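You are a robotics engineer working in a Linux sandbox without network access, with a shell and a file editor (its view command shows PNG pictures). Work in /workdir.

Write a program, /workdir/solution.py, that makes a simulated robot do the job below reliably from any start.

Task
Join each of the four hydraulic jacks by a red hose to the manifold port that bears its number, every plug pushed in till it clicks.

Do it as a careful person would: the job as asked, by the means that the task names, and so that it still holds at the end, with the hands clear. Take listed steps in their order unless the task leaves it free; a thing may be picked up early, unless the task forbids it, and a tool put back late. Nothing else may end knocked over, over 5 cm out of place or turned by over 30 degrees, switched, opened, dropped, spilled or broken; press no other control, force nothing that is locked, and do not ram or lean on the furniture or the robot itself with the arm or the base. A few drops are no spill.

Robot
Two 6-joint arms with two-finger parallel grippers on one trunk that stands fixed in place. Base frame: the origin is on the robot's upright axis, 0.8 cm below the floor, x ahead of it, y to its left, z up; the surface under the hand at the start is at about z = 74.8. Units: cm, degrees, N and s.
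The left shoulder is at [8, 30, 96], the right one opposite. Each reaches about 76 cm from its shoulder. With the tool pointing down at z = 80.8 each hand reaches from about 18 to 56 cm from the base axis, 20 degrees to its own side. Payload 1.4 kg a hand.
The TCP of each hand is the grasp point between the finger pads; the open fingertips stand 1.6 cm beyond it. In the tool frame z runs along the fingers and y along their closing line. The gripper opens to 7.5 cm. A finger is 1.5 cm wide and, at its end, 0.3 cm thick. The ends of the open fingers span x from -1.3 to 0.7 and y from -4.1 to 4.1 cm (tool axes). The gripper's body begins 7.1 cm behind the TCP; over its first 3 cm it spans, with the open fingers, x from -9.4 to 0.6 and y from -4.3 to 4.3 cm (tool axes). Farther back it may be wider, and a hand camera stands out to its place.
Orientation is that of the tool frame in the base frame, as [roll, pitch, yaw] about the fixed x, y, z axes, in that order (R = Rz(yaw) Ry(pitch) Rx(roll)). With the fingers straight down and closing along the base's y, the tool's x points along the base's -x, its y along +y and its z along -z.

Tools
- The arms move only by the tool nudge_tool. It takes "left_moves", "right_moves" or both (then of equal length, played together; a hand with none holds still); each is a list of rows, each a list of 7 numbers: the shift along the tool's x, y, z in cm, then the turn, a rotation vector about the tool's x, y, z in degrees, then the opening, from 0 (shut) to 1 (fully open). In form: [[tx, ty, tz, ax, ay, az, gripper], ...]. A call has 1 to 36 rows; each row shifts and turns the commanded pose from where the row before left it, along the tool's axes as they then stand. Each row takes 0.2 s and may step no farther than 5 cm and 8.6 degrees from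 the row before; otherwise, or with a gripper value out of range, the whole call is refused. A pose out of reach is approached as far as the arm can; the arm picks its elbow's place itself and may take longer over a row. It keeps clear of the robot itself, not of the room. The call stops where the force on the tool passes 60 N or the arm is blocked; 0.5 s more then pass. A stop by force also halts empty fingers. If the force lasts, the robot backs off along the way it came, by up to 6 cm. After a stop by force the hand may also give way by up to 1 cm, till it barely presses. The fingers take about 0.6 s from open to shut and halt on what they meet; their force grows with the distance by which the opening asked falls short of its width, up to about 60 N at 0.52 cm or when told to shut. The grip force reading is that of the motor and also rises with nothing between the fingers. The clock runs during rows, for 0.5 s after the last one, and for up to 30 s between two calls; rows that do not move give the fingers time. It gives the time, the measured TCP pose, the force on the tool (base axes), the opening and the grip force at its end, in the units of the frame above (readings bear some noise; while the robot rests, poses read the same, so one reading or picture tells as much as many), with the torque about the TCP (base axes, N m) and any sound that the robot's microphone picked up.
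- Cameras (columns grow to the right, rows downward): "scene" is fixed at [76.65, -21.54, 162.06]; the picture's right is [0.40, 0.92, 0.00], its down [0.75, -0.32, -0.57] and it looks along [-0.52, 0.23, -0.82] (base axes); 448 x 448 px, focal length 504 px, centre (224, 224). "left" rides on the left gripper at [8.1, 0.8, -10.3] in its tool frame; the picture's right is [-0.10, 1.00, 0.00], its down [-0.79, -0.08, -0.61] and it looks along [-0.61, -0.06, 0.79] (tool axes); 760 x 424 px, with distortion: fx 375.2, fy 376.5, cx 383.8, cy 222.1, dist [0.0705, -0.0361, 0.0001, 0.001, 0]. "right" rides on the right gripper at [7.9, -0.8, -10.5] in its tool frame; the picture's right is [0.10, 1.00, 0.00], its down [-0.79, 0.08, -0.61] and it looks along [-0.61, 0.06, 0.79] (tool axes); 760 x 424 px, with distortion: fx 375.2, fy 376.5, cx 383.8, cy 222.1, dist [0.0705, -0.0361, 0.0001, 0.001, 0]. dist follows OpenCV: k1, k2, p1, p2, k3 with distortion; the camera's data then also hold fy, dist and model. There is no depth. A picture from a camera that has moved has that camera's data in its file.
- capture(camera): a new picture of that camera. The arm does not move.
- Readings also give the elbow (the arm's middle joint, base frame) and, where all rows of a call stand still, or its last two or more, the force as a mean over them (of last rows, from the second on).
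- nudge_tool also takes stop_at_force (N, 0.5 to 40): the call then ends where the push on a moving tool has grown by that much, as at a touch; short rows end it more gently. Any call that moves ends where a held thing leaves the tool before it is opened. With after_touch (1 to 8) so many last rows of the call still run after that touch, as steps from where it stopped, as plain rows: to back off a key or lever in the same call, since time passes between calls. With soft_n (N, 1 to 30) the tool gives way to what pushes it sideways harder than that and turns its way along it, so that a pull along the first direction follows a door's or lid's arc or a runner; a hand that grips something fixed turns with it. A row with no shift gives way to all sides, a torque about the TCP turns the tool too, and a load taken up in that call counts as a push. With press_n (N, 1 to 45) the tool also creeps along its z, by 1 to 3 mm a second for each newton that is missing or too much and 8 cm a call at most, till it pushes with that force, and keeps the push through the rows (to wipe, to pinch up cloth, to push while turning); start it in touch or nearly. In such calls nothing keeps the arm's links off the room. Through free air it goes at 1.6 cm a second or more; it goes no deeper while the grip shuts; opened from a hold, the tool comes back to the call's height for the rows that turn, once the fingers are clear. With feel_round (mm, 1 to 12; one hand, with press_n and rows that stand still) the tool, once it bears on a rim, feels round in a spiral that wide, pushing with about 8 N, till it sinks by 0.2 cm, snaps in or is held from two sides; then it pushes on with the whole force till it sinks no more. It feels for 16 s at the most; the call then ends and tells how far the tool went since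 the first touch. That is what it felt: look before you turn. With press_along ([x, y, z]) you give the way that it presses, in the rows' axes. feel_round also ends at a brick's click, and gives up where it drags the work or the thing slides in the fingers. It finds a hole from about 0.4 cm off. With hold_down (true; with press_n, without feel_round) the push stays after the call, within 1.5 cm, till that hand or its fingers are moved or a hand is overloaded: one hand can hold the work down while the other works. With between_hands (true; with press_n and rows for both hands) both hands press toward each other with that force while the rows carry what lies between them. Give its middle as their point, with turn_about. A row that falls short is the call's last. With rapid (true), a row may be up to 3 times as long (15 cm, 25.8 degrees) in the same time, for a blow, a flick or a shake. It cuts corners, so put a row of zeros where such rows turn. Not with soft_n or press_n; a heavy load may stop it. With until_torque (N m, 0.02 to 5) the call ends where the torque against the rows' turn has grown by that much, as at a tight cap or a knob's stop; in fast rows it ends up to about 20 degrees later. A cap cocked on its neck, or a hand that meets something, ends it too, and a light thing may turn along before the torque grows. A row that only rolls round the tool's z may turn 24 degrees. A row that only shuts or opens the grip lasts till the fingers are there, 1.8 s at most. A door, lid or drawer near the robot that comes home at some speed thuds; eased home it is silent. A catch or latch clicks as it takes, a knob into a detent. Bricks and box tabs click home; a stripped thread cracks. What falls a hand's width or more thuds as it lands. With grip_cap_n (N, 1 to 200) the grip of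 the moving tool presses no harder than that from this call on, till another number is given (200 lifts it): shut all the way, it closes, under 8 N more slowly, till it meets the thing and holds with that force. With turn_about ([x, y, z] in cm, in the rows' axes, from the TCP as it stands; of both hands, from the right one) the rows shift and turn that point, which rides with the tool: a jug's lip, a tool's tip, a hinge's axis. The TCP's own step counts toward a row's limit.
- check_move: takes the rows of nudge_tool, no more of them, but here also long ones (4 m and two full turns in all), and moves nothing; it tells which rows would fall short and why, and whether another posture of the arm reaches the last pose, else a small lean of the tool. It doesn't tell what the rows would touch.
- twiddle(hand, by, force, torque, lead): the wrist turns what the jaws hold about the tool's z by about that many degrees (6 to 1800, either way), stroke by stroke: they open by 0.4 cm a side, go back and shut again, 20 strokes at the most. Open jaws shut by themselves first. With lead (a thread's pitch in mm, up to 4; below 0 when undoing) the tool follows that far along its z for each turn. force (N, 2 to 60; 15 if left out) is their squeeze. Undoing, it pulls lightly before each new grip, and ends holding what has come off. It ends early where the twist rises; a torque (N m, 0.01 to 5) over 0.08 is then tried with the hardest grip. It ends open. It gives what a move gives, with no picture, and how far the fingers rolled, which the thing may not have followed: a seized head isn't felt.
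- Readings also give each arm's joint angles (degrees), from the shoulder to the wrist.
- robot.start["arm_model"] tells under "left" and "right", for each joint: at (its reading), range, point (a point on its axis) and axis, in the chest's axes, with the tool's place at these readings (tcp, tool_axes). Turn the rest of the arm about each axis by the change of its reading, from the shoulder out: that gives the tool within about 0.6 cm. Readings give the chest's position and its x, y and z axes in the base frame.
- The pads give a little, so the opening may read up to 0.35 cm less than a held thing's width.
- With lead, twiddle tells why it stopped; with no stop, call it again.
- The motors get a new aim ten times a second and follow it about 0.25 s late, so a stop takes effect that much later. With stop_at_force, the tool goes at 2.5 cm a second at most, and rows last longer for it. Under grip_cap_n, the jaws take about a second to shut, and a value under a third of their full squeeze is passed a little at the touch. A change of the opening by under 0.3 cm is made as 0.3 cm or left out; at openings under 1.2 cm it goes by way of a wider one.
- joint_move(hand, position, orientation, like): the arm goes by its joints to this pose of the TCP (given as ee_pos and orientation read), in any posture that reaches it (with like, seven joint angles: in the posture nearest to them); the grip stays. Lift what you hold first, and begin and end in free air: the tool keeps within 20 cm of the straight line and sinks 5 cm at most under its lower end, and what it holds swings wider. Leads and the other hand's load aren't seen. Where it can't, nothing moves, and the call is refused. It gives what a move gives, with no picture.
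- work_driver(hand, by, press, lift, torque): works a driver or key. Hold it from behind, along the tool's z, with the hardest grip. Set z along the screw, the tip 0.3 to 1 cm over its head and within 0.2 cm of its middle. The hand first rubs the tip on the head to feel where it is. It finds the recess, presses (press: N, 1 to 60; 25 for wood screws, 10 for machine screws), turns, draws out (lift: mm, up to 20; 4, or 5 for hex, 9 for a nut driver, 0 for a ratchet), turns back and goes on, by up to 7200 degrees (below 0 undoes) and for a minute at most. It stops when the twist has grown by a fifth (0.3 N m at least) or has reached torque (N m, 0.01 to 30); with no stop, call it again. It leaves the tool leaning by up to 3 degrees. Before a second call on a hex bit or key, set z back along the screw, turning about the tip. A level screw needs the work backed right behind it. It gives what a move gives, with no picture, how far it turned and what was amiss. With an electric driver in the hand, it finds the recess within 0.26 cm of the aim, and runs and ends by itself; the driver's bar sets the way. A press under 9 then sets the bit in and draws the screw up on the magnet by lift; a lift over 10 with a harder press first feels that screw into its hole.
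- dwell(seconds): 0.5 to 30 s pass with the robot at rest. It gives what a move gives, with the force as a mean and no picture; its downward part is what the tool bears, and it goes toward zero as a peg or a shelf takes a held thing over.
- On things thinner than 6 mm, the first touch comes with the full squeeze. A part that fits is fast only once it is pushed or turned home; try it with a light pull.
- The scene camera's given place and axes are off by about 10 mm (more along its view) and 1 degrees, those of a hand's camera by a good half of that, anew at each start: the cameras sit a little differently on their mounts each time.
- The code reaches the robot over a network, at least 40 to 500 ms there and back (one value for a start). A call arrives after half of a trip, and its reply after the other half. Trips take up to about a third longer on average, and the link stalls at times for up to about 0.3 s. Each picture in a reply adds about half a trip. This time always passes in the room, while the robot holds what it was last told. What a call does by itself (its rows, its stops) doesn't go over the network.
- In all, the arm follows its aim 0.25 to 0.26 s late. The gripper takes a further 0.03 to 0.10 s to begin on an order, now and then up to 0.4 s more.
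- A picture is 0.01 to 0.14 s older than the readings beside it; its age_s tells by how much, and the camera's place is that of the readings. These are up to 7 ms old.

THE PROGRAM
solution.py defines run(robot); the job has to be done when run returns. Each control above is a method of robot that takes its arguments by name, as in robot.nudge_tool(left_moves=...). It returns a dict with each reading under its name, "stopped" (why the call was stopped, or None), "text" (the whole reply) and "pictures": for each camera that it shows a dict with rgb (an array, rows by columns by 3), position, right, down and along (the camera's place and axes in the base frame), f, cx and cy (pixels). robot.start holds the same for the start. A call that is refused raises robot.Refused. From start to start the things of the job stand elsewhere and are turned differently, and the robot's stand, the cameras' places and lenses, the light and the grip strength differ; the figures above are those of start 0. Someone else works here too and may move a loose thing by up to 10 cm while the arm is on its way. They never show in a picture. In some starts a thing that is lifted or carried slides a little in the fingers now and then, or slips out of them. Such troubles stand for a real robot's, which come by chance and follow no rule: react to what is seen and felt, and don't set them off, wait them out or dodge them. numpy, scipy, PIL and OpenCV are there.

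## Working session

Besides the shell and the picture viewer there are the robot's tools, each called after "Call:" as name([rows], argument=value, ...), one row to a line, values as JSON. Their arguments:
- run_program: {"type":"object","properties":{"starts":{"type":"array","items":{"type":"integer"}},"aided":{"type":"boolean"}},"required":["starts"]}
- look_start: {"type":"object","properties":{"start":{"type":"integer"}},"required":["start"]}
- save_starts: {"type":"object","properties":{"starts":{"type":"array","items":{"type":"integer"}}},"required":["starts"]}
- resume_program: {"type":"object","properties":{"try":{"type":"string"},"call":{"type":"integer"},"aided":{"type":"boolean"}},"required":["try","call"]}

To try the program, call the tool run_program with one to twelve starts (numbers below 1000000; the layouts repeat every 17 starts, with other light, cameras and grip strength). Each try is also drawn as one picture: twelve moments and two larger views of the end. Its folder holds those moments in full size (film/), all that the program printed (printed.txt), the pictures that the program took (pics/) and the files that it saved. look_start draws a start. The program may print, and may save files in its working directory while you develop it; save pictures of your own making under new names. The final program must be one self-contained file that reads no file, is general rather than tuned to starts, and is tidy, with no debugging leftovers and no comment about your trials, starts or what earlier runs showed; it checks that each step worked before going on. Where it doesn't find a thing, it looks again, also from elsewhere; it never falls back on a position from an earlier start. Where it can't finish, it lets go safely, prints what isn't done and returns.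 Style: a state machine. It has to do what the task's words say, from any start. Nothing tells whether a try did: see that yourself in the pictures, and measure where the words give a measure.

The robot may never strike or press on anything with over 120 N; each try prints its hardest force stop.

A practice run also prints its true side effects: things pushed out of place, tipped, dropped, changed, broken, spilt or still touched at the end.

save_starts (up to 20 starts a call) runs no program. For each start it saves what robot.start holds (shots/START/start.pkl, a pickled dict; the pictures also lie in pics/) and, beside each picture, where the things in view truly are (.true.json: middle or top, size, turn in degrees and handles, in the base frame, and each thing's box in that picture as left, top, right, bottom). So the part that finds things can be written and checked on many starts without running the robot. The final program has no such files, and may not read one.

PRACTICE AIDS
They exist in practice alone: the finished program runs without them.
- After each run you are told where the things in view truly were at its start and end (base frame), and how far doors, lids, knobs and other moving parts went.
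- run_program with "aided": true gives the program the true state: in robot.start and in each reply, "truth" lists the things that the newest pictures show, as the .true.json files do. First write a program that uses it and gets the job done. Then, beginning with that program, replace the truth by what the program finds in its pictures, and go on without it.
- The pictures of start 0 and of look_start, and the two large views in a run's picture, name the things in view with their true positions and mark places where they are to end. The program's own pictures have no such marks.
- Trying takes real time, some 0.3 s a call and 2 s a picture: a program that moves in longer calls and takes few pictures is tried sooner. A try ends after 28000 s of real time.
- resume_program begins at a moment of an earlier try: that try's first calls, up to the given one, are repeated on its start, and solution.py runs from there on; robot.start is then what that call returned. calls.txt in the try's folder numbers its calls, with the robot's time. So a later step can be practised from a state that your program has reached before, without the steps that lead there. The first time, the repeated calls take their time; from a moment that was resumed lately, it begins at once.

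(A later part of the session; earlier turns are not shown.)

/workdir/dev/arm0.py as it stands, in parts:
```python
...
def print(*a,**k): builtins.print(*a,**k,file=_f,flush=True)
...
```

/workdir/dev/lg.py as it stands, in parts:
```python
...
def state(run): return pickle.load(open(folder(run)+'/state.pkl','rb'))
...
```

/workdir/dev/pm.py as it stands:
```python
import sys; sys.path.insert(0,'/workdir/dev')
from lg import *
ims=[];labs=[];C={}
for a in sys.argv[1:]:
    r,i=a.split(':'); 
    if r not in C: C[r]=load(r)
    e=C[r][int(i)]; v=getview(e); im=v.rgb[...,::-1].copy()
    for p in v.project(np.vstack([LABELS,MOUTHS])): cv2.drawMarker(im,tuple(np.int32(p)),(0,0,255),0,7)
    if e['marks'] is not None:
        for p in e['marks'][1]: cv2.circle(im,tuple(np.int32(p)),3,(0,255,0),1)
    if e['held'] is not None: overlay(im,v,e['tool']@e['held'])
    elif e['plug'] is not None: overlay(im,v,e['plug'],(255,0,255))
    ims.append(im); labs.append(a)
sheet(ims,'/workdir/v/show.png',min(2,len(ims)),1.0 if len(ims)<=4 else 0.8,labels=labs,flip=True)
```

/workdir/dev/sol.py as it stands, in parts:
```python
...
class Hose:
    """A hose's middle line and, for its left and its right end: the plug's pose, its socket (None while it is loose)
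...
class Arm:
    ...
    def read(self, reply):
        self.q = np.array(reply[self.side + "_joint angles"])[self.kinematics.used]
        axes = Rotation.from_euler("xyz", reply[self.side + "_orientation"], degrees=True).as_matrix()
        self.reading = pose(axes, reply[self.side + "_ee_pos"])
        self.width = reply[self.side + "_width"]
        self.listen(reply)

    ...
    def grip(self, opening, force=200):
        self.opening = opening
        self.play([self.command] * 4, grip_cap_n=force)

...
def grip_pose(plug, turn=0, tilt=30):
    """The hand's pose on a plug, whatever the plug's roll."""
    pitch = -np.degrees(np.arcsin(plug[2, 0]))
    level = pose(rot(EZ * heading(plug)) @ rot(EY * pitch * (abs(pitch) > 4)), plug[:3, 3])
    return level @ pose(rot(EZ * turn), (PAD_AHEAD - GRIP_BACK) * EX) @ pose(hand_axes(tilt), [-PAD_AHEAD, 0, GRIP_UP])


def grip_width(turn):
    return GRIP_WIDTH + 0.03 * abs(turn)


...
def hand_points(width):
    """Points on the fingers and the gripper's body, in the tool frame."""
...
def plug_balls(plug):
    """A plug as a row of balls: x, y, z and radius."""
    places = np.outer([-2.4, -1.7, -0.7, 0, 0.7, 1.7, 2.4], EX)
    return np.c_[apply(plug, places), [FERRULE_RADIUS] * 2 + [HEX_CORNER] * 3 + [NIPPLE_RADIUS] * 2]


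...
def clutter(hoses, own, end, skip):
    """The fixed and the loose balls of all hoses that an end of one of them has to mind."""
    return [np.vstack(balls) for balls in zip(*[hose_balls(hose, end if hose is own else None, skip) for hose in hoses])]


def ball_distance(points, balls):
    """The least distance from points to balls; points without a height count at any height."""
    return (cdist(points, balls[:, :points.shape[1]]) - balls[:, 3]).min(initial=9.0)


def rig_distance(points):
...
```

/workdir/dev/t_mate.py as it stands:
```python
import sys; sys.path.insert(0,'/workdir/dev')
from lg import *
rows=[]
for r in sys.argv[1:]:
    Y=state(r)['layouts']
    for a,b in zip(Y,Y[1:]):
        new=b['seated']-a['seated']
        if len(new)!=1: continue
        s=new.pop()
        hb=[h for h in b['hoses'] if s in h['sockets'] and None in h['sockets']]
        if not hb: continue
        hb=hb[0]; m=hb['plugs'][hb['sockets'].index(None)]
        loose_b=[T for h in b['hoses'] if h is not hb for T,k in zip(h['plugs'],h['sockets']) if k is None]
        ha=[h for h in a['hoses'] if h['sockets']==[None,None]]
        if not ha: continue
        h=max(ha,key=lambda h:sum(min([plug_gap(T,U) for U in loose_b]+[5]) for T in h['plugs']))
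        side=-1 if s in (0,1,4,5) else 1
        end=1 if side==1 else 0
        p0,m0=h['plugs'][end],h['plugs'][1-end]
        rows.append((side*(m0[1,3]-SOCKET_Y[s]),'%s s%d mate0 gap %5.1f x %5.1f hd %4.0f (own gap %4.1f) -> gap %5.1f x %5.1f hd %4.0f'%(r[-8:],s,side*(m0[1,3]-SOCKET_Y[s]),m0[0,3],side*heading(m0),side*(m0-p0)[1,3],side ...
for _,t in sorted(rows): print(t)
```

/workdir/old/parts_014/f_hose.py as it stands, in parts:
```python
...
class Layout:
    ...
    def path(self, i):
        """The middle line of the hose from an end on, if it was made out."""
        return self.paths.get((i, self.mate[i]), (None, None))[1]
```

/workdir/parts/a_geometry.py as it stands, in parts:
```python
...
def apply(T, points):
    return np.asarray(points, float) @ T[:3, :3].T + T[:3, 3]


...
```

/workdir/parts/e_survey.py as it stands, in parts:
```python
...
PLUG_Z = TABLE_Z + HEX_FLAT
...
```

View /workdir/v/show.png

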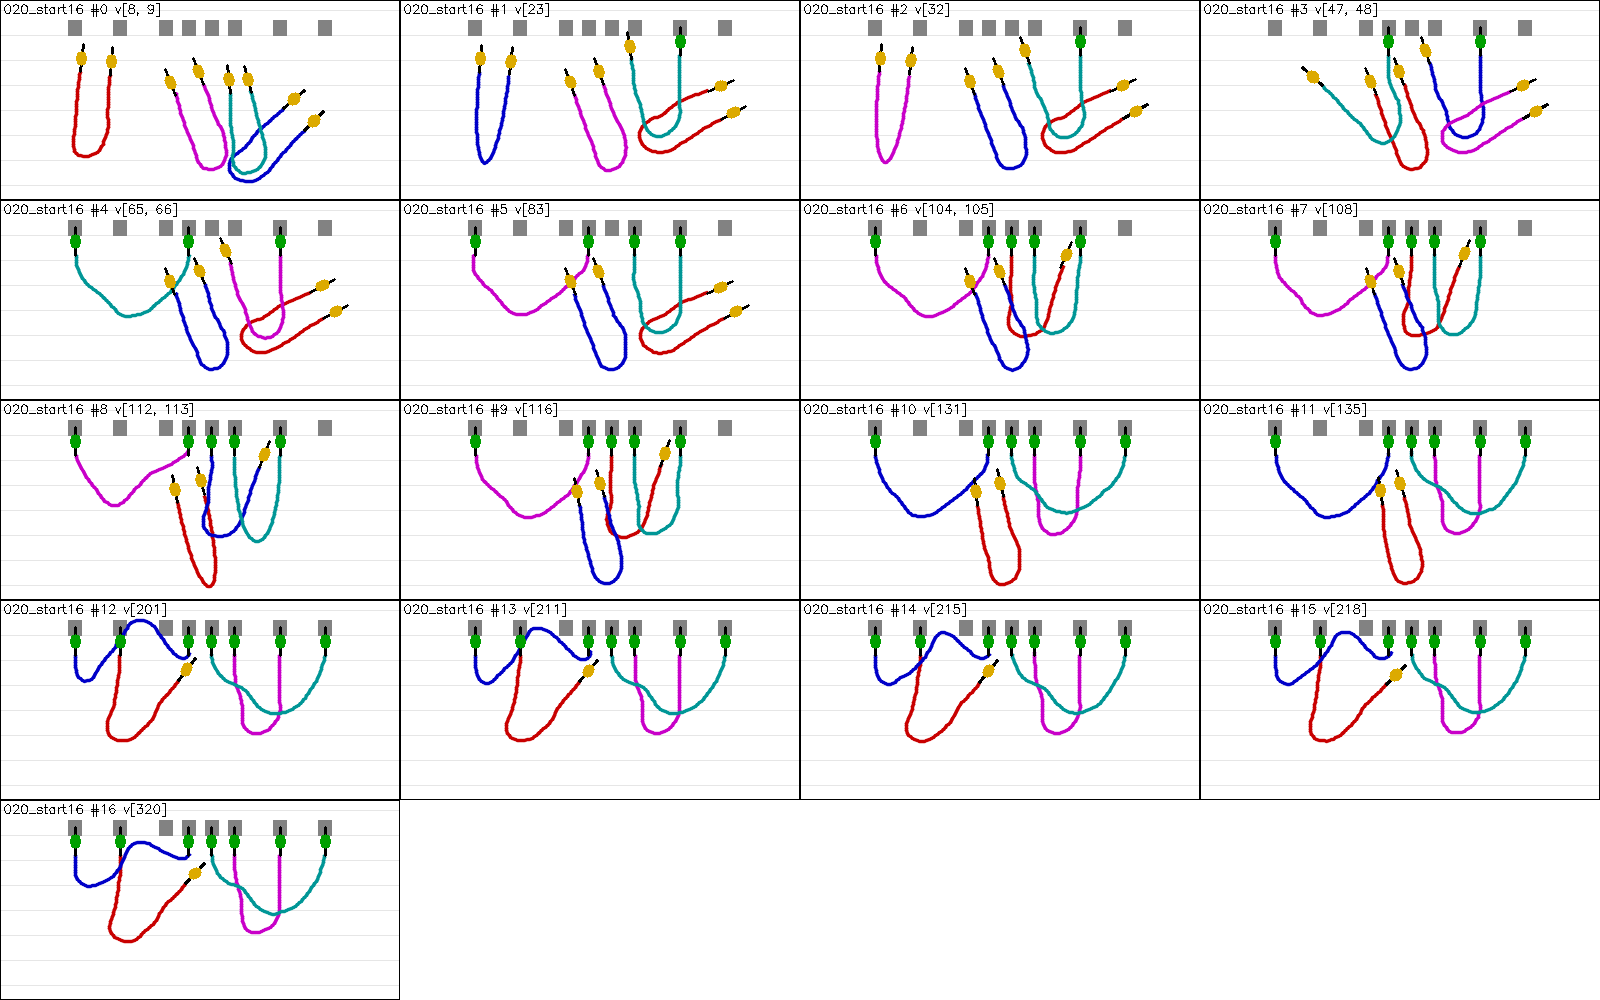

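```bash
cd /workdir && python dev/t_mate.py 017_start0 017_start12 017_start5 017_start9 019_start{1,12,2,3,4,5} 020_start{1,10,11,13,14,15,16,6,7,8}; python dev/pm.py 020_start16:135 020_start16:139 020_start16:141 020_start16:183 020_start16:201 020_start16:343
```

```text
9_start3 s2 mate0 gap  -5.6 x -13.0 hd  -55 (own gap  3.6) -> gap  -1.3 x  -2.0 hd  -35
7_start0 s5 mate0 gap  -5.4 x -10.0 hd  -20 (own gap -3.2) -> gap  -0.6 x  -2.2 hd  -31
9_start2 s7 mate0 gap  -4.3 x  -3.9 hd  -32 (own gap  2.8) -> gap  -0.6 x  -2.2 hd  -28
9_start1 s6 mate0 gap  -2.8 x -10.6 hd   24 (own gap  5.6) -> gap   3.3 x  -2.4 hd  -11
9_start2 s2 mate0 gap  -1.5 x  -9.3 hd   26 (own gap 11.0) -> gap -14.4 x -11.0 hd  -52
9_start1 s0 mate0 gap  -1.3 x -12.4 hd   -4 (own gap  3.7) -> gap   8.9 x  -7.1 hd   35
7_start9 s5 mate0 gap  -1.2 x  -5.7 hd    0 (own gap  9.3) -> gap   5.1 x  -2.2 hd   -5
9_start1 s4 mate0 gap  -0.8 x  -3.7 hd  -15 (own gap  5.9) -> gap   2.2 x  -2.1 hd  -22
9_start3 s0 mate0 gap   1.6 x -10.2 hd   22 (own gap  5.7) -> gap   8.0 x  -2.3 hd   10
7_start0 s2 mate0 gap   1.6 x  -2.7 hd   -5 (own gap  7.0) -> gap   5.0 x  -2.4 hd   -2
7_start9 s0 mate0 gap   1.7 x  -5.7 hd    6 (own gap  6.0) -> gap   5.6 x  -2.0 hd    3
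7_start0 s0 mate0 gap   1.8 x  -6.5 hd  -13 (own gap  5.8) -> gap   3.9 x  -2.4 hd   -7
_start12 s5 mate0 gap   1.8 x -11.4 hd   -5 (own gap  5.7) -> gap   4.5 x  -2.2 hd   -9
0_start1 s1 mate0 gap   2.5 x  -5.6 hd   13 (own gap  2.7) -> gap   4.6 x  -2.2 hd   -8
9_start1 s1 mate0 gap   2.6 x  -5.6 hd   14 (own gap  2.8) -> gap   4.7 x  -2.3 hd   -5
_start12 s7 mate0 gap   2.7 x  -9.7 hd   -5 (own gap 10.3) -> gap   5.1 x  -2.2 hd   -1
_start12 s7 mate0 gap   2.8 x  -9.7 hd   -4 (own gap 10.4) -> gap   5.2 x  -2.0 hd   -1
9_start4 s2 mate0 gap   3.6 x  -9.9 hd   -2 (own gap  6.0) -> gap   5.7 x  -2.7 hd    2
9_start2 s0 mate0 gap   3.6 x  -5.7 hd   -1 (own gap  6.0) -> gap   5.2 x  -2.2 hd    1
0_start7 s5 mate0 gap   4.3 x -11.7 hd   10 (own gap  6.7) -> gap   6.9 x  -2.3 hd   -5
9_start4 s5 mate0 gap   4.8 x  -8.1 hd   17 (own gap  5.7) -> gap   8.0 x  -3.2 hd   14
0_start7 s2 mate0 gap   4.9 x  -7.2 hd    2 (own gap 11.6) -> gap   6.6 x  -2.5 hd    7
7_start5 s7 mate0 gap   5.6 x -12.3 hd   30 (own gap  9.9) -> gap   8.5 x  -3.2 hd   15
9_start5 s7 mate0 gap   5.6 x -12.2 hd   31 (own gap  9.8) -> gap   8.2 x  -3.3 hd   16
_start12 s0 mate0 gap   6.1 x  -2.3 hd    4 (own gap  6.2) -> gap   7.2 x  -3.2 hd    9
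_start12 s2 mate0 gap   6.4 x -10.7 hd  -14 (own gap  5.8) -> gap   8.7 x  -2.9 hd   16
_start12 s2 mate0 gap   6.4 x -10.7 hd  -17 (own gap  5.9) -> gap   8.5 x  -3.1 hd   14
7_start9 s2 mate0 gap   6.5 x -10.8 hd   -1 (own gap  4.5) -> gap   9.7 x  -2.8 hd   12
_start15 s1 mate0 gap   6.5 x  -5.1 hd  -48 (own gap  3.3) -> gap   6.6 x  -4.1 hd    7
7_start9 s7 mate0 gap   7.0 x  -5.5 hd  -35 (own gap  5.9) -> gap   7.8 x  -2.4 hd    8
0_start6 s5 mate0 gap   7.5 x -11.7 hd   30 (own gap  3.7) -> gap  12.2 x  -4.8 hd   34
9_start4 s0 mate0 gap   8.0 x  -9.4 hd  -13 (own gap  5.9) -> gap   9.3 x  -5.6 hd   27
0_start7 s0 mate0 gap   9.0 x  -6.5 hd  -60 (own gap  4.0) -> gap   9.1 x  -4.3 hd   20
7_start0 s7 mate0 gap   9.8 x  -8.9 hd  -16 (own gap  6.9) -> gap   9.1 x  -7.9 hd   51
0_start8 s5 mate0 gap   9.8 x  -6.7 hd  -21 (own gap  4.1) -> gap  10.2 x  -4.3 hd   24
_start11 s1 mate0 gap   9.9 x -11.0 hd  -20 (own gap  5.7) -> gap  11.6 x  -6.8 hd   35
_start10 s6 mate0 gap  10.1 x -11.8 hd   14 (own gap  5.9) -> gap  12.3 x  -4.9 hd   33
_start16 s6 mate0 gap  10.2 x  -8.9 hd    5 (own gap  3.9) -> gap  10.0 x  -2.3 hd    8
7_start5 s2 mate0 gap  11.2 x  -6.1 hd    1 (own gap  6.0) -> gap  12.1 x  -5.0 hd   17
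9_start5 s2 mate0 gap  11.2 x  -6.1 hd    1 (own gap  6.0) -> gap  12.1 x  -5.0 hd   17
9_start5 s6 mate0 gap  11.3 x  -7.4 hd  -10 (own gap 10.5) -> gap  11.1 x  -6.8 hd   32
9_start3 s5 mate0 gap  11.6 x  -7.0 hd    9 (own gap  9.2) -> gap  11.8 x  -5.5 hd   11
9_start5 s3 mate0 gap  11.7 x -14.7 hd   13 (own gap 11.2) -> gap  13.7 x -12.0 hd   57
0_start6 s1 mate0 gap  11.8 x -11.2 hd  -70 (own gap  4.8) -> gap  12.7 x  -6.8 hd   12
_start12 s6 mate0 gap  13.1 x -10.8 hd   49 (own gap  4.2) -> gap  14.0 x  -9.9 hd   50
_start13 s5 mate0 gap  13.7 x  -3.0 hd   13 (own gap 17.1) -> gap  12.5 x  -4.4 hd   28
_start14 s6 mate0 gap  14.5 x  -5.2 hd  -23 (own gap  5.7) -> gap  14.9 x  -4.1 hd   21
_start13 s1 mate0 gap  14.8 x  -4.9 hd   -1 (own gap  6.0) -> gap  13.7 x  -5.4 hd   33
_start16 s1 mate0 gap  16.1 x  -9.7 hd  -16 (own gap  3.9) -> gap  13.3 x  -6.9 hd   37
_start11 s6 mate0 gap  16.8 x  -4.4 hd   12 (own gap 13.1) -> gap  14.0 x  -6.3 hd   30
_start10 s1 mate0 gap  18.1 x -10.0 hd  -15 (own gap  4.3) -> gap  14.3 x  -9.3 hd   40
_start15 s6 mate0 gap  18.2 x  -4.1 hd   -3 (own gap  6.1) -> gap  14.5 x  -6.8 hd   39
0_start8 s1 mate0 gap  19.1 x  -6.1 hd  -20 (own gap  8.0) -> gap  13.9 x  -7.9 hd   43
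7_start5 s3 mate0 gap  19.7 x -11.1 hd  -14 (own gap 11.4) -> gap  17.8 x -10.5 hd   56
0_start1 s6 mate0 gap  20.4 x  -5.6 hd   18 (own gap  5.9) -> gap  13.7 x  -7.7 hd   46
_start13 s3 mate0 gap  20.9 x -12.6 hd  -32 (own gap  5.3) -> gap  19.4 x -11.1 hd   64
9_start2 s6 mate0 gap  21.4 x  -9.2 hd   26 (own gap  5.4) -> gap  18.9 x  -9.9 hd   56
_start16 s3 mate0 gap  21.6 x  -4.6 hd   -6 (own gap  6.1) -> gap  15.2 x  -8.3 hd   48
_start10 s3 mate0 gap  22.1 x  -8.4 hd   24 (own gap  5.5) -> gap  14.1 x  -8.3 hd   45
0_start1 s4 mate0 gap  22.2 x  -8.3 hd  -25 (own gap  5.6) -> gap  14.9 x  -9.8 hd   51
_start11 s4 mate0 gap  23.4 x -17.1 hd  -11 (own gap  5.9) -> gap  19.5 x -14.8 hd   74
_start11 s3 mate0 gap  23.5 x  -7.6 hd    1 (own gap  6.0) -> gap  16.9 x  -9.6 hd   56
_start14 s3 mate0 gap  24.2 x -17.7 hd   78 (own gap  1.0) -> gap  18.6 x -14.3 hd   77
_start15 s4 mate0 gap  24.4 x  -8.0 hd  -12 (own gap  6.0) -> gap  18.0 x -10.0 hd   56
_start12 s3 mate0 gap  24.9 x  -8.1 hd    0 (own gap  7.2) -> gap  15.6 x -10.3 hd   53
_start14 s4 mate0 gap  24.9 x  -8.4 hd   11 (own gap  5.9) -> gap  17.0 x -10.7 hd   59
_start16 s4 mate0 gap  24.9 x -15.3 hd   61 (own gap  3.1) -> gap  11.0 x  -4.0 hd   23
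_start14 s1 mate0 gap  26.2 x -16.0 hd   52 (own gap 14.9) -> gap  26.3 x -16.5 hd   82
0_start6 s3 mate0 gap  26.4 x -14.2 hd   59 (own gap  7.9) -> gap  11.0 x  -4.0 hd   25
0_start6 s4 mate0 gap  26.7 x  -7.1 hd   13 (own gap  6.0) -> gap  14.4 x  -7.4 hd   43
0_start8 s3 mate0 gap  26.9 x -15.3 hd   52 (own gap  9.3) -> gap  15.1 x -12.3 hd   63
_start15 s3 mate0 gap  27.0 x -11.9 hd  -26 (own gap  7.2) -> gap  19.2 x -12.2 hd   65
_start13 s4 mate0 gap  27.0 x -14.3 hd   17 (own gap  5.6) -> gap  19.9 x -14.4 hd   73
9_start4 s4 mate0 gap  27.2 x -21.4 hd   82 (own gap  6.7) -> gap  20.6 x -18.6 hd   86
0_start1 s3 mate0 gap  27.9 x -13.3 hd    6 (own gap  3.8) -> gap  19.7 x -14.6 hd   61
0_start7 s4 mate0 gap  28.0 x  -8.3 hd   12 (own gap  5.9) -> gap  16.8 x -11.4 hd   61
9_start3 s4 mate0 gap  28.5 x  -6.1 hd   -3 (own gap  6.1) -> gap  17.8 x  -9.3 hd   54
0_start8 s4 mate0 gap  30.5 x -10.4 hd    2 (own gap  4.8) -> gap  15.9 x -11.6 hd   59
_start10 s4 mate0 gap  31.9 x -10.1 hd  -22 (own gap 11.9) -> gap  15.1 x -11.2 hd   54
```

View /workdir/v/show.png

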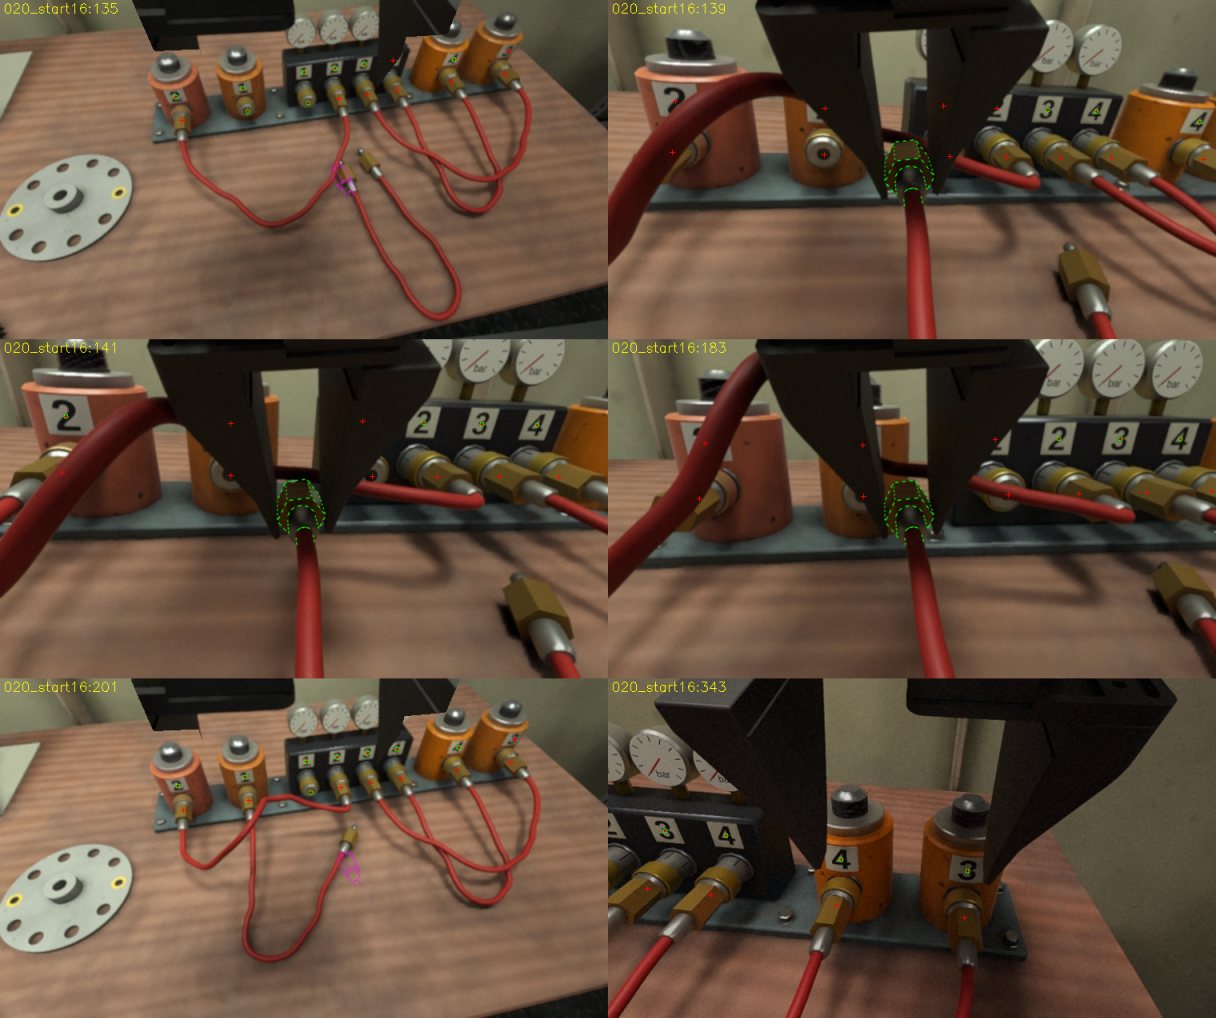

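```bash
cd /workdir && for r in 020_start6 020_start10 020_start16; do echo $r; grep -B9 "did not get down" runs/$r/log.txt | grep "down\|chose\|!!" | sed -E 's/ c[0-9]+ / /; s/ +/ /g' | cut -c1-200; done; python dev/pm.py 020_start6:99 020_start6:165 020_start6:177 020_start6:188 020_start16:107 020_start16:134
```

```text
020_start6
 432 v99 down [ 0.85 -0.31 1.09]
 434 v99 down [ 0.83 -0.32 0.95]
 438 v99 SETBACK the fingers did not get down to the plug
 742 v165 down [0.87 0.32 1.33]
 743 v165 down [0.91 0.36 1.3 ]
 747 v165 SETBACK the fingers did not get down to the plug
 753 v166 chose [-3.45 13.25 -3.81] 22 for 0
 770 v168 down [ 0.76 -0.44 0.24]
 771 v168 down [ 0.73 -0.39 0.28]
 775 v168 SETBACK the fingers did not get down to the plug
 810 v174 down [0.71 0.22 1.08]
 812 v174 down [0.63 0.17 0.57]
 816 v174 SETBACK the fingers did not get down to the plug
 821 v175 chose [ -7.51 -18.52 -3.74] -48 for 7
 836 v177 down [0.51 0.14 0.81]
 838 v177 down [0.55 0.23 0.67]
 842 v177 SETBACK the fingers did not get down to the plug
 920 v188 down [0.01 0.05 0.78]
 922 v188 down [0.06 0. 0.71]
 926 v188 SETBACK the fingers did not get down to the plug
020_start10
 424 v122 chose [-12.51 -17.85 -3.94] -61 for 7
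 446 v125 down [0.7 0.4 0.84]
 448 v125 down [0.66 0.41 0.84]
 451 v125 SETBACK the fingers did not get down to the plug
 605 v157 chose [-9.33 16.47 -3.86] 50 for 0
 620 v159 down [ 0.63 -0.15 0.38]
 621 v159 down [ 0.67 -0.15 0.24]
 624 v159 SETBACK the fingers did not get down to the plug
 736 v186 chose [-3.81 14.37 -3.92] 26 for 0
 750 v189 down [0.3 0.52 0.81]
 750 v189 down [0.29 0.51 0.79]
 754 v189 SETBACK the fingers did not get down to the plug
 774 v194 down [0.33 0.1 1.3 ]
 775 v194 down [0.36 0.14 1.1 ]
 779 v194 SETBACK the fingers did not get down to the plug
 800 v200 down [0.22 0.12 1.22]
 802 v200 down [0.34 0.11 1. ]
 805 v200 SETBACK the fingers did not get down to the plug
020_start16
 358 v105 chose [ -3.98 -13.25 -3.91] -23 for 7
 372 v107 down [0.91 0.52 0.75]
 374 v107 down [0.92 0.52 0.53]
 377 v107 SETBACK the fingers did not get down to the plug
 416 v113 chose [-10.81 4.95 -3.98] 11 for 1
 423 v113 !! left ['left hand out of reach, approached as far as the arm can: row 1 (row 1: the arm would meet'] F [-0.1, -0.5, -0.6]
 430 v115 down [ 0.43 -0.35 0.63]
 431 v115 down [ 0.49 -0.27 0.56]
 434 v115 SETBACK the fingers did not get down to the plug
 485 v131 chose [-11.34 4.76 -3.9 ] 7 for 1
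 500 v134 down [ 0.64 -0.48 0.69]
 502 v134 down [ 0.68 -0.41 0.53]
 505 v134 SETBACK the fingers did not get down to the plug
 674 v211 chose [-7.24 2.26 -3.87] -41 for 2
 685 v214 down [ 0.19 -0.29 1.44]
 686 v214 down [ 0.25 -0.33 1.23]
 690 v214 SETBACK the fingers did not get down to the plug
```

View /workdir/v/show.png

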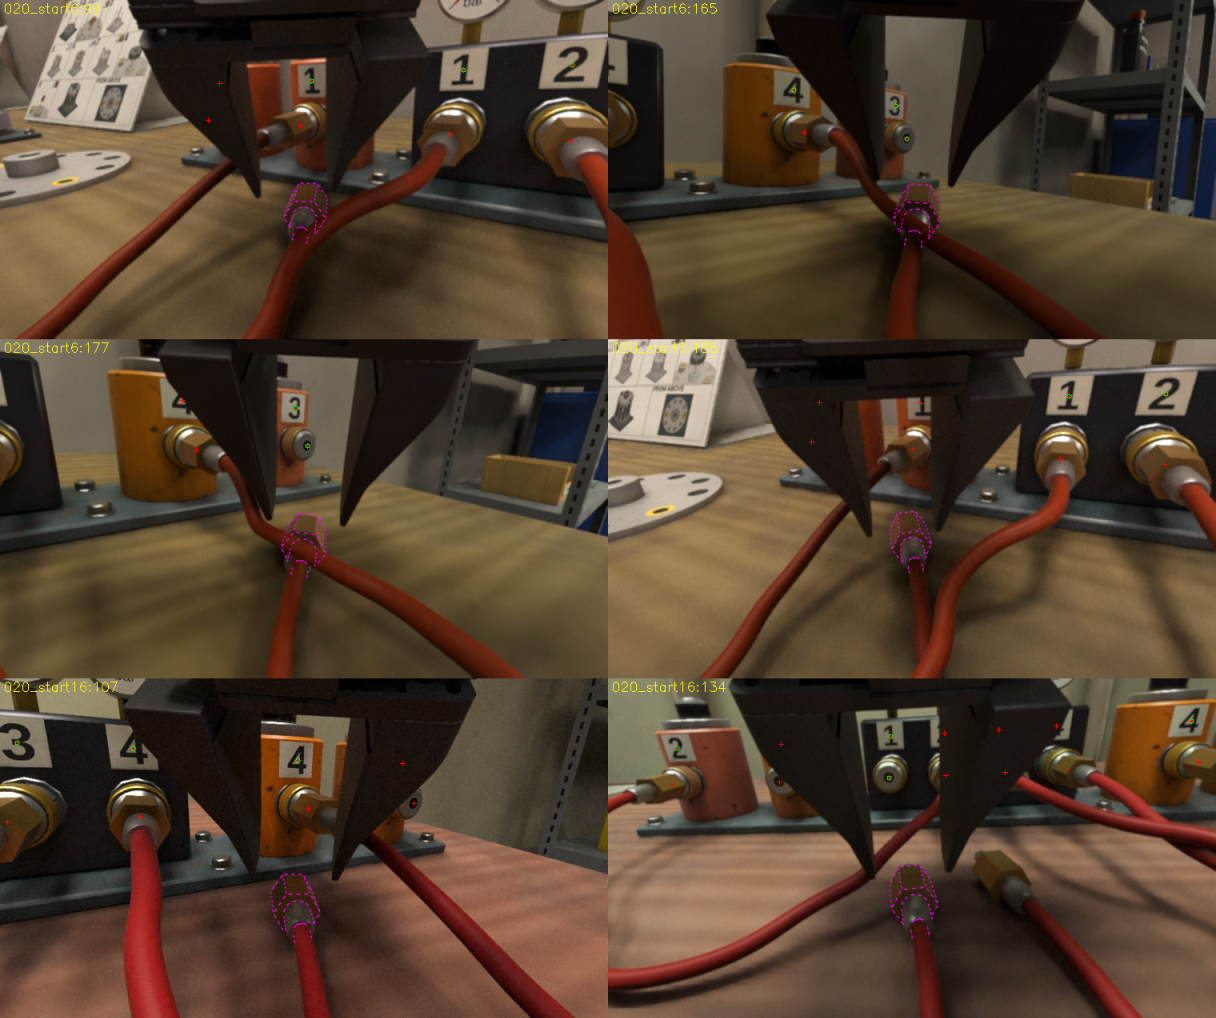

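```bash
cd /workdir && cat dev/lg.py dev/t_plan.py dev/ed.py; sed -n 1,45p parts/a_geometry.py; grep -n "^[A-Z_, ]* = " parts/b_rig.py parts/d_plug.py parts/e_survey.py | cut -c1-170
cat > dev/t_clear.py <<'E'
import sys,re; sys.path.insert(0,'/workdir/dev')
from lg import *
rows=[]
for r in sys.argv[1:]:
    Y=state(r)['layouts']; L=open(f'/workdir/runs/{r}/log.txt').read().split('\n')
    for i,l in enumerate(L):
        if '== grasp' not in l: continue
        call=int(re.search(r' c(\d+) ',l)[1]); y=[y for y in Y if y['call']<=call][-1]
        s=int(l.split()[-1]); j=max(k for k in range(i) if 'options' in L[k]); grip=[o for o in eval(L[j].split('options ')[1]) if o[0]==s][0]
        p=np.array(re.search(r'\[(.*)\]',L[i-1])[1].split(),float)
        H=[]
        for d in y['hoses']:
            h=Hose.__new__(Hose); h.__dict__.update(d); H.append(h)
        h,e=min(((h,e) for h in H for e in (0,1)),key=lambda he:np.linalg.norm(he[0].plugs[he[1]][:3,3]-p))
        k=next(k for k in range(i+1,len(L)) if '== survey' in L[k] or k==len(L)-1); blk='\n'.join(L[i:k])
        out=(re.findall('SETBACK (.*)',blk) or ['ok'])[0][-22:]+' m'*blk.count('MISS')
        dn=re.findall(r'down \[(.*)\]',blk.split('== ')[1]); dn=np.linalg.norm(np.array(dn[-1].split(),float)) if dn else -1
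        fixed,loose=clutter(H,h,e,5); hand=grip_pose(h.plugs[e],*grip[4]); w=grip_width(grip[4][0]); pts=apply(hand,hand_points(w))
        col=apply(hand, [[x, yy, 1.6] for x in (-0.5, 0.6) for yy in np.linspace(-1, 1, 7) * (w / 2 + 0.15)])
        up=loose[:,2]>PLUG_Z+0.8
        f=(rig_distance(pts),ball_distance(pts,fixed),ball_distance(pts,loose[up]),ball_distance(pts,loose[~up]),ball_distance(col[:,:2],loose[up]),ball_distance(col[:,:2],loose[~up]),ball_distance(plug_balls(h.plugs[e])[:,:2],loose[up]))
        rows.append((min(f[1:6]),'%s t%s s%d %-9s tr%3d rig %4.1f fix %4.1f hand-up %4.1f hand-low %4.1f col-up %4.1f col-low %4.1f plug-up %4.1f | down %.2f %s'%(r[1:3]+r[9:].rjust(3),l[:5],s,grip[4],grip[3],*f,dn,out),out))
for m,t,o in sorted(rows):
    if m<1.0 or not o.startswith('ok'): print(t)
print(len(rows))
E
python dev/t_clear.py 019_start{1,12,2,3,4,5} 020_start{1,10,11,13,14,15,16,6,7,8}
```

```text
import sys,pickle,glob; sys.path.insert(0,'/workdir/dev')
from sol import *
from sheet import sheet
def folder(run): return sorted(glob.glob(f'/workdir/runs/*{run}'))[-1]
def load(run): return pickle.load(open(folder(run)+'/log.pkl','rb'))
def state(run): return pickle.load(open(folder(run)+'/state.pkl','rb'))
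def getview(e):
    v=View.__new__(View); v.rgb=cv2.imdecode(e['jpg'],1); v.K=e['K']; v.dist=e['dist']; v.given=e['given']; v.T=e['T']; v.q=e['q']
    v.size=np.array(v.rgb.shape[1::-1]); v.clear=cv2.imdecode(e['clear'],0); v.tone=tones(v); return v
def getarms(start,xs):
    class R: pass
    r=R(); r.start=start; arms=[Arm(r,s) for s in ('left','right')]
    for a,x in zip(arms,xs): a.calibration.x=x
    return arms
def gethoses(y):
    out=[]
    for d in y['hoses']: h=Hose.__new__(Hose); h.__dict__.update(d); out.append(h)
    return out
def overlay(im,v,T,col=(0,255,0)):
    P,Tn=plug_edges(apply(inv(T),v.T[:3,3]))
    for p,t in zip(P,Tn):
        a,b=v.project(apply(T,[p-0.08*t,p+0.08*t])); cv2.line(im,tuple(np.int32(a*16)),tuple(np.int32(b*16)),col,1,cv2.LINE_AA,4)
if __name__=='__main__':
    L=load(sys.argv[1]); Y=state(sys.argv[1])['layouts']; ims=[]; idx=[int(a) for a in sys.argv[2:]]
    for i in idx:
        e=L[i]; v=getview(e); im=v.rgb[...,::-1].copy()
        if e['marks'] is not None:
            for p in e['marks'][1]: cv2.circle(im,tuple(np.int32(p)),3,(0,255,0),1)
        for y in Y:
            if i in y['views']:
                for h in y['hoses']:
                    cv2.polylines(im,[np.int32(v.project(h['line'])*16)],False,(255,255,0),1,cv2.LINE_AA,4)
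                    for T in h['plugs']: cv2.circle(im,tuple(np.int32(v.project(T[:3,3]))),2,(255,0,0),-1)
        ims.append(im)
    sheet(ims,'/workdir/v/show.png',min(2,len(ims)),1.0 if len(ims)<=4 else 0.8,labels=idx,flip=True)
import sys,time; sys.path.insert(0,'/workdir/dev')
from lg import *
for a in sys.argv[1:]:
    r,k=a.split(':'); S=state(r); y=S['layouts'][int(k)]; arms=getarms(S['start'],y['x']); partner=list(S['check'].values())[0]['job']['partner']
    t=time.time(); P=Planner(gethoses(y),partner,arms); H=P.hoses; out=[]
    while True:
        o=sorted(P.options(H),key=lambda s:s.cost)
        if not o: break
        s=o[0]; out.append('%d%s:%d'%(s.socket,s.arm.side[0],s.trouble)); H=tuple(P.after(h,s.end,s.socket) if h is s.hose else h for h in H)
    print(a,'%.1fs'%(time.time()-t),*out)
def sub(path,old,new,n=1):
    import glob
    if '/' not in path: path=glob.glob(f'/workdir/parts/{path}*')[0]
    s=open(path).read(); assert s.count(old)==n,(path,old,s.count(old)); open(path,'w').write(s.replace(old,new))
def between(path,first,last,new):
    import glob
    path=glob.glob(f'/workdir/parts/{path}*')[0]
    s=open(path).read(); i=s.index(first); j=s.index(last,i) if last else len(s); open(path,'w').write(s[:i]+new+s[j:])
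import collections
import copy
import functools
import itertools
import re

import cv2
import numpy as np
from scipy import ndimage
from scipy.optimize import linear_sum_assignment
from scipy.spatial.distance import cdist
from scipy.spatial.transform import Rotation

# ---------------------------------------------------------------- geometry

EX, EY, EZ = np.eye(3)


def rot(vector):
    """Rotation matrix of a rotation vector in degrees."""
    return cv2.Rodrigues(np.radians(np.asarray(vector, float)))[0]


def rotvec(matrix):
    return Rotation.from_matrix(matrix).as_rotvec(degrees=True)


def pose(rotation=None, position=(0, 0, 0)):
    T = np.eye(4)
    if rotation is not None:
        T[:3, :3] = rotation
    T[:3, 3] = position
    return T


def twist(values):
    """Pose of a shift (three values, cm) and a turn (three values, degrees)."""
    return pose(rot(values[3:6]), values[:3])


def inv(T):
    return pose(T[:3, :3].T, -T[:3, :3].T @ T[:3, 3])


def apply(T, points):
parts/b_rig.py:5:TABLE_Z = -4.8
parts/b_rig.py:6:SOCKET_Y = np.array([25.0, 16.0, 6.9, 2.3, -2.3, -6.9, -16.0, -25.0])
parts/b_rig.py:7:IS_JACK = np.abs(SOCKET_Y) > 10
parts/b_rig.py:8:JACK_RADIUS = 3.2
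parts/b_rig.py:9:MOUTHS = np.outer(SOCKET_Y, EY)
parts/b_rig.py:10:LABELS = MOUTHS + np.where(IS_JACK[:, None], [1.74, 0, 2.79], [3.23, 0, 2.96])
parts/b_rig.py:11:LABEL_SIZE = np.where(IS_JACK, 2.35, 2.23)
parts/b_rig.py:12:GLYPHS = """
parts/d_plug.py:5:HEX_CORNER, HEX_FLAT, HEX_END = 1.118, 0.968, 1.195
parts/d_plug.py:6:FERRULE_RADIUS, FERRULE_END = 0.64, -2.75
parts/d_plug.py:7:NIPPLE_RADIUS, NIPPLE_END = 0.4, 2.75
parts/d_plug.py:8:HOSE_RADIUS = 0.35
parts/d_plug.py:130:    T = search_plug(view, guess, spread)
parts/d_plug.py:142:        T = guess @ twist(x)
parts/e_survey.py:5:PLUG_Z = TABLE_Z + HEX_FLAT
parts/e_survey.py:6:SEATED_DEPTH = 1.46
parts/e_survey.py:7:LYING_SPREAD = [0.5, 0.5, 0.2, 10, 5, 7]
20  6 t  821 s7 (0, 36)   tr  8 rig  4.0 fix  1.5 hand-up -0.3 hand-low  3.9 col-up  0.2 col-low  6.0 plug-up  0.3 | down 0.90 t get down to the plug
20 10 t  700 s0 (0, 30)   tr 41 rig  3.9 fix  2.1 hand-up -0.1 hand-low  4.0 col-up -0.3 col-low  5.9 plug-up -0.1 | down 0.57 plug was not held well
20 10 t  605 s0 (0, 30)   tr 40 rig  4.2 fix  2.4 hand-up -0.0 hand-low  3.9 col-up -0.3 col-low  5.9 plug-up -0.1 | down 0.73 t get down to the plug
20 14 t  556 s7 (0, 30)   tr  1 rig  6.0 fix  4.3 hand-up -0.2 hand-low  4.1 col-up  1.3 col-low  6.3 plug-up  1.5 | down 0.49 ok
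19  5 t  686 s5 (0, 30)   tr  2 rig  2.6 fix  2.2 hand-up -0.2 hand-low  4.1 col-up  0.8 col-low  5.5 plug-up  0.9 | down 0.65 ok
20  6 t  941 s7 (0, 36)   tr  8 rig  4.0 fix  1.5 hand-up -0.2 hand-low  4.0 col-up  0.3 col-low  5.9 plug-up  0.5 | down 0.65 ok
20 10 t  424 s7 (0, 30)   tr 40 rig  7.1 fix  5.4 hand-up -0.2 hand-low  1.7 col-up -0.0 col-low  3.1 plug-up  0.1 | down 1.14 t get down to the plug
20  6 t 1034 s0 (-12, 30) tr 41 rig  3.0 fix  1.0 hand-up -0.1 hand-low  4.6 col-up -0.2 col-low  6.0 plug-up -0.2 | down 0.26 plug was not held well
20  6 t  790 s7 (0, 30)   tr 40 rig  3.7 fix  1.3 hand-up -0.2 hand-low  4.1 col-up -0.2 col-low  5.8 plug-up -0.1 | down 0.87 t get down to the plug
20  6 t  708 s7 (0, 36)   tr  9 rig  4.8 fix  2.3 hand-up -0.2 hand-low  4.4 col-up  0.2 col-low  6.5 plug-up  0.4 | down 1.63 t get down to the plug
20 10 t  639 s7 (12, 30)  tr 41 rig  7.4 fix  5.7 hand-up -0.1 hand-low  1.5 col-up  0.1 col-low  2.8 plug-up -0.1 | down 0.52 ok
20 10 t  810 s0 (24, 30)  tr 46 rig  0.5 fix  0.8 hand-up -0.1 hand-low  4.2 col-up -0.0 col-low  5.5 plug-up  1.2 | down 0.33 ok
19  5 t  514 s5 (0, 30)   tr  7 rig  2.0 fix  1.6 hand-up -0.1 hand-low  5.2 col-up  0.2 col-low  6.5 plug-up  0.5 | down 1.23 t get down to the plug
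20  6 t  898 s0 (0, 30)   tr  7 rig  2.7 fix  1.0 hand-up -0.1 hand-low  5.1 col-up  0.3 col-low  6.3 plug-up  0.8 | down 0.71 t get down to the plug
19 12 t  469 s5 (0, 30)   tr  7 rig  5.0 fix  3.0 hand-up -0.1 hand-low  4.5 col-up  0.2 col-low  6.2 plug-up  1.9 | down 0.38 ok m
20 10 t  736 s0 (24, 30)  tr 48 rig  0.4 fix  0.8 hand-up -0.1 hand-low  4.2 col-up -0.1 col-low  5.6 plug-up  1.1 | down 0.98 t get down to the plug
20  8 t  427 s0 (0, 30)   tr 40 rig  6.2 fix  4.3 hand-up -0.1 hand-low  2.3 col-up -0.1 col-low  3.9 plug-up -0.2 | down 1.14 t get down to the plug
19  4 t  323 s5 (0, 30)   tr  0 rig  3.2 fix  1.2 hand-up -0.1 hand-low  2.9 col-up  1.3 col-low  3.1 plug-up  2.6 | down 0.17 ok
20 10 t  759 s0 (24, 36)  tr 47 rig  1.3 fix  0.7 hand-up -0.1 hand-low  3.9 col-up -0.1 col-low  5.7 plug-up  1.2 | down 1.17 t get down to the plug
20 10 t  784 s0 (24, 36)  tr 47 rig  1.4 fix  0.6 hand-up -0.1 hand-low  3.8 col-up -0.1 col-low  5.7 plug-up  1.2 | down 1.06 t get down to the plug
20 10 t  465 s3 (0, 36)   tr 10 rig  3.2 fix  0.6 hand-up -0.1 hand-low  2.9 col-up  0.5 col-low  3.2 plug-up  1.5 | down 0.67 ok
20  6 t  410 s0 (12, 36)  tr  6 rig  2.6 fix  1.0 hand-up -0.1 hand-low  4.4 col-up  0.7 col-low  6.1 plug-up  2.1 | down 1.30 t get down to the plug
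20  7 t  295 s7 (0, 30)   tr  3 rig  6.5 fix  4.8 hand-up -0.0 hand-low  3.1 col-up  0.9 col-low  5.3 plug-up  0.6 | down 0.57 ok
20  6 t  753 s0 (12, 36)  tr 11 rig  2.2 fix  0.4 hand-up -0.0 hand-low  4.3 col-up  0.8 col-low  5.9 plug-up  2.4 | down 0.87 t get down to the plug
19  5 t  635 s0 (-12, 30) tr  4 rig  9.4 fix  7.9 hand-up  0.0 hand-low  2.0 col-up  1.0 col-low  2.8 plug-up  0.8 | down 0.29 ok
20  6 t  347 s3 (0, 30)   tr  0 rig  2.8 fix  1.5 hand-up  0.0 hand-low  5.0 col-up  2.3 col-low  6.2 plug-up  3.0 | down 0.30 ok
19  5 t  344 s3 (0, 30)   tr  0 rig 10.2 fix  8.8 hand-up  0.0 hand-low  0.8 col-up  1.2 col-low  1.4 plug-up  1.6 | down 0.14 plug was not held well
20  8 t  287 s3 (0, 30)   tr  0 rig  3.4 fix  2.0 hand-up  0.0 hand-low  5.1 col-up  1.6 col-low  6.2 plug-up  2.7 | down 0.58 ok
20 15 t  409 s7 (0, 30)   tr  0 rig  5.5 fix  3.9 hand-up  0.1 hand-low  5.0 col-up  2.1 col-low  6.1 plug-up  2.1 | down 0.36 ok
20 16 t  674 s2 (0, 30)   tr  0 rig  3.2 fix  1.3 hand-up  0.1 hand-low  5.0 col-up  1.0 col-low  6.1 plug-up  1.5 | down 1.30 t get down to the plug
19 12 t  380 s3 (-24, 30) tr 10 rig  1.1 fix  1.3 hand-up  1.2 hand-low  0.1 col-up  4.8 col-low  0.2 plug-up  6.4 | down 0.12 ok
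20 16 t  358 s7 (-12, 36) tr  7 rig  2.6 fix  0.9 hand-up  0.1 hand-low  4.0 col-up  0.8 col-low  5.7 plug-up  2.2 | down 1.18 t get down to the plug
20  1 t  267 s7 (12, 30)  tr  1 rig  9.9 fix  8.1 hand-up  0.1 hand-low  2.8 col-up  2.4 col-low  4.5 plug-up  2.2 | down 0.17 ok
20 16 t  485 s1 (0, 30)   tr  4 rig  7.3 fix  5.4 hand-up  0.1 hand-low  2.0 col-up  0.6 col-low  2.2 plug-up -0.3 | down 0.95 t get down to the plug
19  2 t  485 s4 (0, 36)   tr  8 rig  1.9 fix  0.4 hand-up  0.1 hand-low  4.4 col-up  1.9 col-low  6.4 plug-up  3.6 | down 0.05 ok
20 16 t  438 s7 (-12, 36) tr  8 rig  2.4 fix  0.5 hand-up  0.2 hand-low  4.1 col-up  1.0 col-low  5.8 plug-up  2.7 | down 0.57 ok
20 16 t  634 s2 (0, 30)   tr  0 rig  3.1 fix  1.4 hand-up  0.2 hand-low  5.0 col-up  1.1 col-low  6.1 plug-up  1.0 | down 0.59 plug was not held well
20 11 t  470 s0 (0, 30)   tr  2 rig  5.0 fix  3.3 hand-up  0.2 hand-low  4.7 col-up  1.0 col-low  6.3 plug-up  1.3 | down 0.39 ok m
19  5 t  296 s6 (0, 30)   tr  0 rig  6.6 fix  9.0 hand-up  1.0 hand-low  0.2 col-up  1.4 col-low  1.1 plug-up  3.1 | down 0.20 ok
19  1 t  484 s1 (0, 30)   tr  4 rig  1.9 fix  4.4 hand-up  3.5 hand-low  0.2 col-up  6.2 col-low  0.6 plug-up  6.8 | down 0.07 ok
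20 14 t  260 s2 (0, 30)   tr  6 rig 11.7 fix  8.8 hand-up  0.4 hand-low  0.3 col-up  1.4 col-low  0.9 plug-up  1.2 | down 0.22 plug was not held well
19  3 t  351 s7 (0, 30)   tr  1 rig  4.9 fix  8.0 hand-up  6.7 hand-low  0.3 col-up  9.0 col-low  0.9 plug-up  9.0 | down 0.23 ok
20 11 t  409 s3 (0, 30)   tr  0 rig  4.0 fix  2.2 hand-up  0.3 hand-low  2.9 col-up  1.7 col-low  3.2 plug-up  3.4 | down 0.39 ok
20 16 t  509 s1 (24, 30)  tr  7 rig  6.7 fix  4.8 hand-up  0.3 hand-low  0.8 col-up  0.6 col-low  1.1 plug-up -0.3 | down 0.38 ok m
20  1 t  322 s1 (0, 30)   tr  4 rig  2.3 fix  9.0 hand-up  9.0 hand-low  0.4 col-up  9.0 col-low  0.6 plug-up  9.0 | down 0.17 ok
20 13 t  301 s0 (0, 30)   tr  0 rig  6.2 fix  5.0 hand-up  0.4 hand-low  4.6 col-up  3.8 col-low  6.2 plug-up  3.7 | down 0.25 ok
20 14 t  383 s0 (-12, 30) tr  1 rig  8.7 fix  7.4 hand-up  0.4 hand-low  1.8 col-up  2.1 col-low  2.7 plug-up  1.6 | down 0.19 ok
19  2 t  214 s7 (0, 30)   tr  3 rig  3.8 fix  9.0 hand-up  9.0 hand-low  0.4 col-up  9.0 col-low  0.7 plug-up  9.0 | down 0.22 ok
20  1 t  171 s4 (0, 30)   tr  0 rig  6.0 fix  5.8 hand-up  0.5 hand-low  2.9 col-up  1.2 col-low  3.2 plug-up  1.7 | down 0.18 ok
19  2 t  361 s6 (0, 30)   tr  0 rig  3.1 fix  2.6 hand-up  0.5 hand-low  2.8 col-up  1.6 col-low  3.0 plug-up  1.2 | down 0.20 ok
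19 12 t  174 s4 (0, 30)   tr  0 rig  1.1 fix  1.2 hand-up  0.5 hand-low  4.6 col-up  2.8 col-low  6.2 plug-up  4.3 | down 0.17 ok
20  7 t  384 s2 (0, 30)   tr  0 rig  4.6 fix  2.7 hand-up  0.5 hand-low  4.9 col-up  1.4 col-low  6.2 plug-up  2.0 | down 0.26 ok
19  2 t  412 s5 (0, 30)   tr  1 rig  4.8 fix  2.8 hand-up  0.6 hand-low  5.0 col-up  1.5 col-low  5.8 plug-up -0.0 | down 0.47 ok
19  1 t  168 s0 (0, 30)   tr  1 rig  9.3 fix  9.0 hand-up  9.0 hand-low  0.7 col-up  9.0 col-low  0.9 plug-up  9.0 | down 0.26 ok
20  1 t  415 s3 (0, 30)   tr  0 rig  7.1 fix  8.4 hand-up  6.1 hand-low  0.7 col-up  7.5 col-low  1.0 plug-up  8.8 | down 0.12 ok
19  1 t  347 s5 (0, 30)   tr  1 rig  1.1 fix  2.2 hand-up  2.8 hand-low  0.7 col-up  4.2 col-low  1.0 plug-up  5.9 | down 0.07 ok
20 16 t  890 s2 (0, 30)   tr  0 rig  3.2 fix  1.0 hand-up  0.8 hand-low  5.0 col-up  1.8 col-low  6.2 plug-up  1.6 | down 0.40 ok
20  1 t  369 s2 (0, 30)   tr  2 rig  1.0 fix  0.8 hand-up  1.5 hand-low  4.8 col-up  2.7 col-low  6.0 plug-up  4.5 | down 0.28 ok
20 15 t  524 s0 (0, 30)   tr  0 rig  6.9 fix  5.8 hand-up  0.8 hand-low  4.9 col-up  3.7 col-low  6.1 plug-up  3.6 | down 0.29 ok
20 16 t   53 s6 (0, 30)   tr  0 rig  4.9 fix  9.0 hand-up  9.0 hand-low  0.8 col-up  9.0 col-low  1.1 plug-up  9.0 | down 0.28 ok
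20 10 t  147 s5 (0, 30)   tr  0 rig  1.8 fix  6.3 hand-up  5.9 hand-low  0.8 col-up  9.0 col-low  1.4 plug-up  9.0 | down 0.24 ok
19  2 t  165 s3 (0, 36)   tr  2 rig  1.6 fix  1.3 hand-up  0.8 hand-low  4.6 col-up  3.0 col-low  6.2 plug-up  4.6 | down 0.22 plug was not held well
20 16 t  718 s2 (0, 30)   tr  0 rig  3.5 fix  1.3 hand-up  1.0 hand-low  4.8 col-up  2.1 col-low  5.9 plug-up  1.6 | down 0.27 plug was not held well m m m m m
20 16 t  416 s1 (0, 30)   tr  0 rig  6.6 fix  4.7 hand-up  2.8 hand-low  2.4 col-up  4.3 col-low  2.6 plug-up  2.1 | down 0.79 t get down to the plug
19  3 t   97 s6 (0, 30)   tr  0 rig  2.7 fix  7.8 hand-up  7.0 hand-low  3.0 col-up  9.0 col-low  3.2 plug-up  9.0 | down 0.21 plug was not held well
19 12 t  119 s0 (0, 30)   tr  0 rig  6.1 fix  9.0 hand-up  9.0 hand-low  3.0 col-up  9.0 col-low  3.2 plug-up  9.0 | down 0.24 ped out of the fingers m
19 12 t   93 s5 (0, 30)   tr  0 rig  5.0 fix  9.0 hand-up  9.0 hand-low  3.3 col-up  9.0 col-low  3.5 plug-up  9.0 | down 0.32 ped out of the fingers
20 16 t   97 s5 (0, 36)   tr  2 rig  1.2 fix  5.4 hand-up  4.8 hand-low  3.6 col-up  7.7 col-low  4.7 plug-up  9.0 | down 0.14 plug was not held well
151
```

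```bash
cd /workdir && echo 017_start0 020_start1 019_start{2,3,4,5} 020_start{6,7,8} 017_start9 020_start{10,11} 019_start12 020_start{13,14,15,16} > dev/firsts.txt; python dev/lay.py $(for r in $(cat dev/firsts.txt); do echo $r:0; done)
```

```text
(no output)
```

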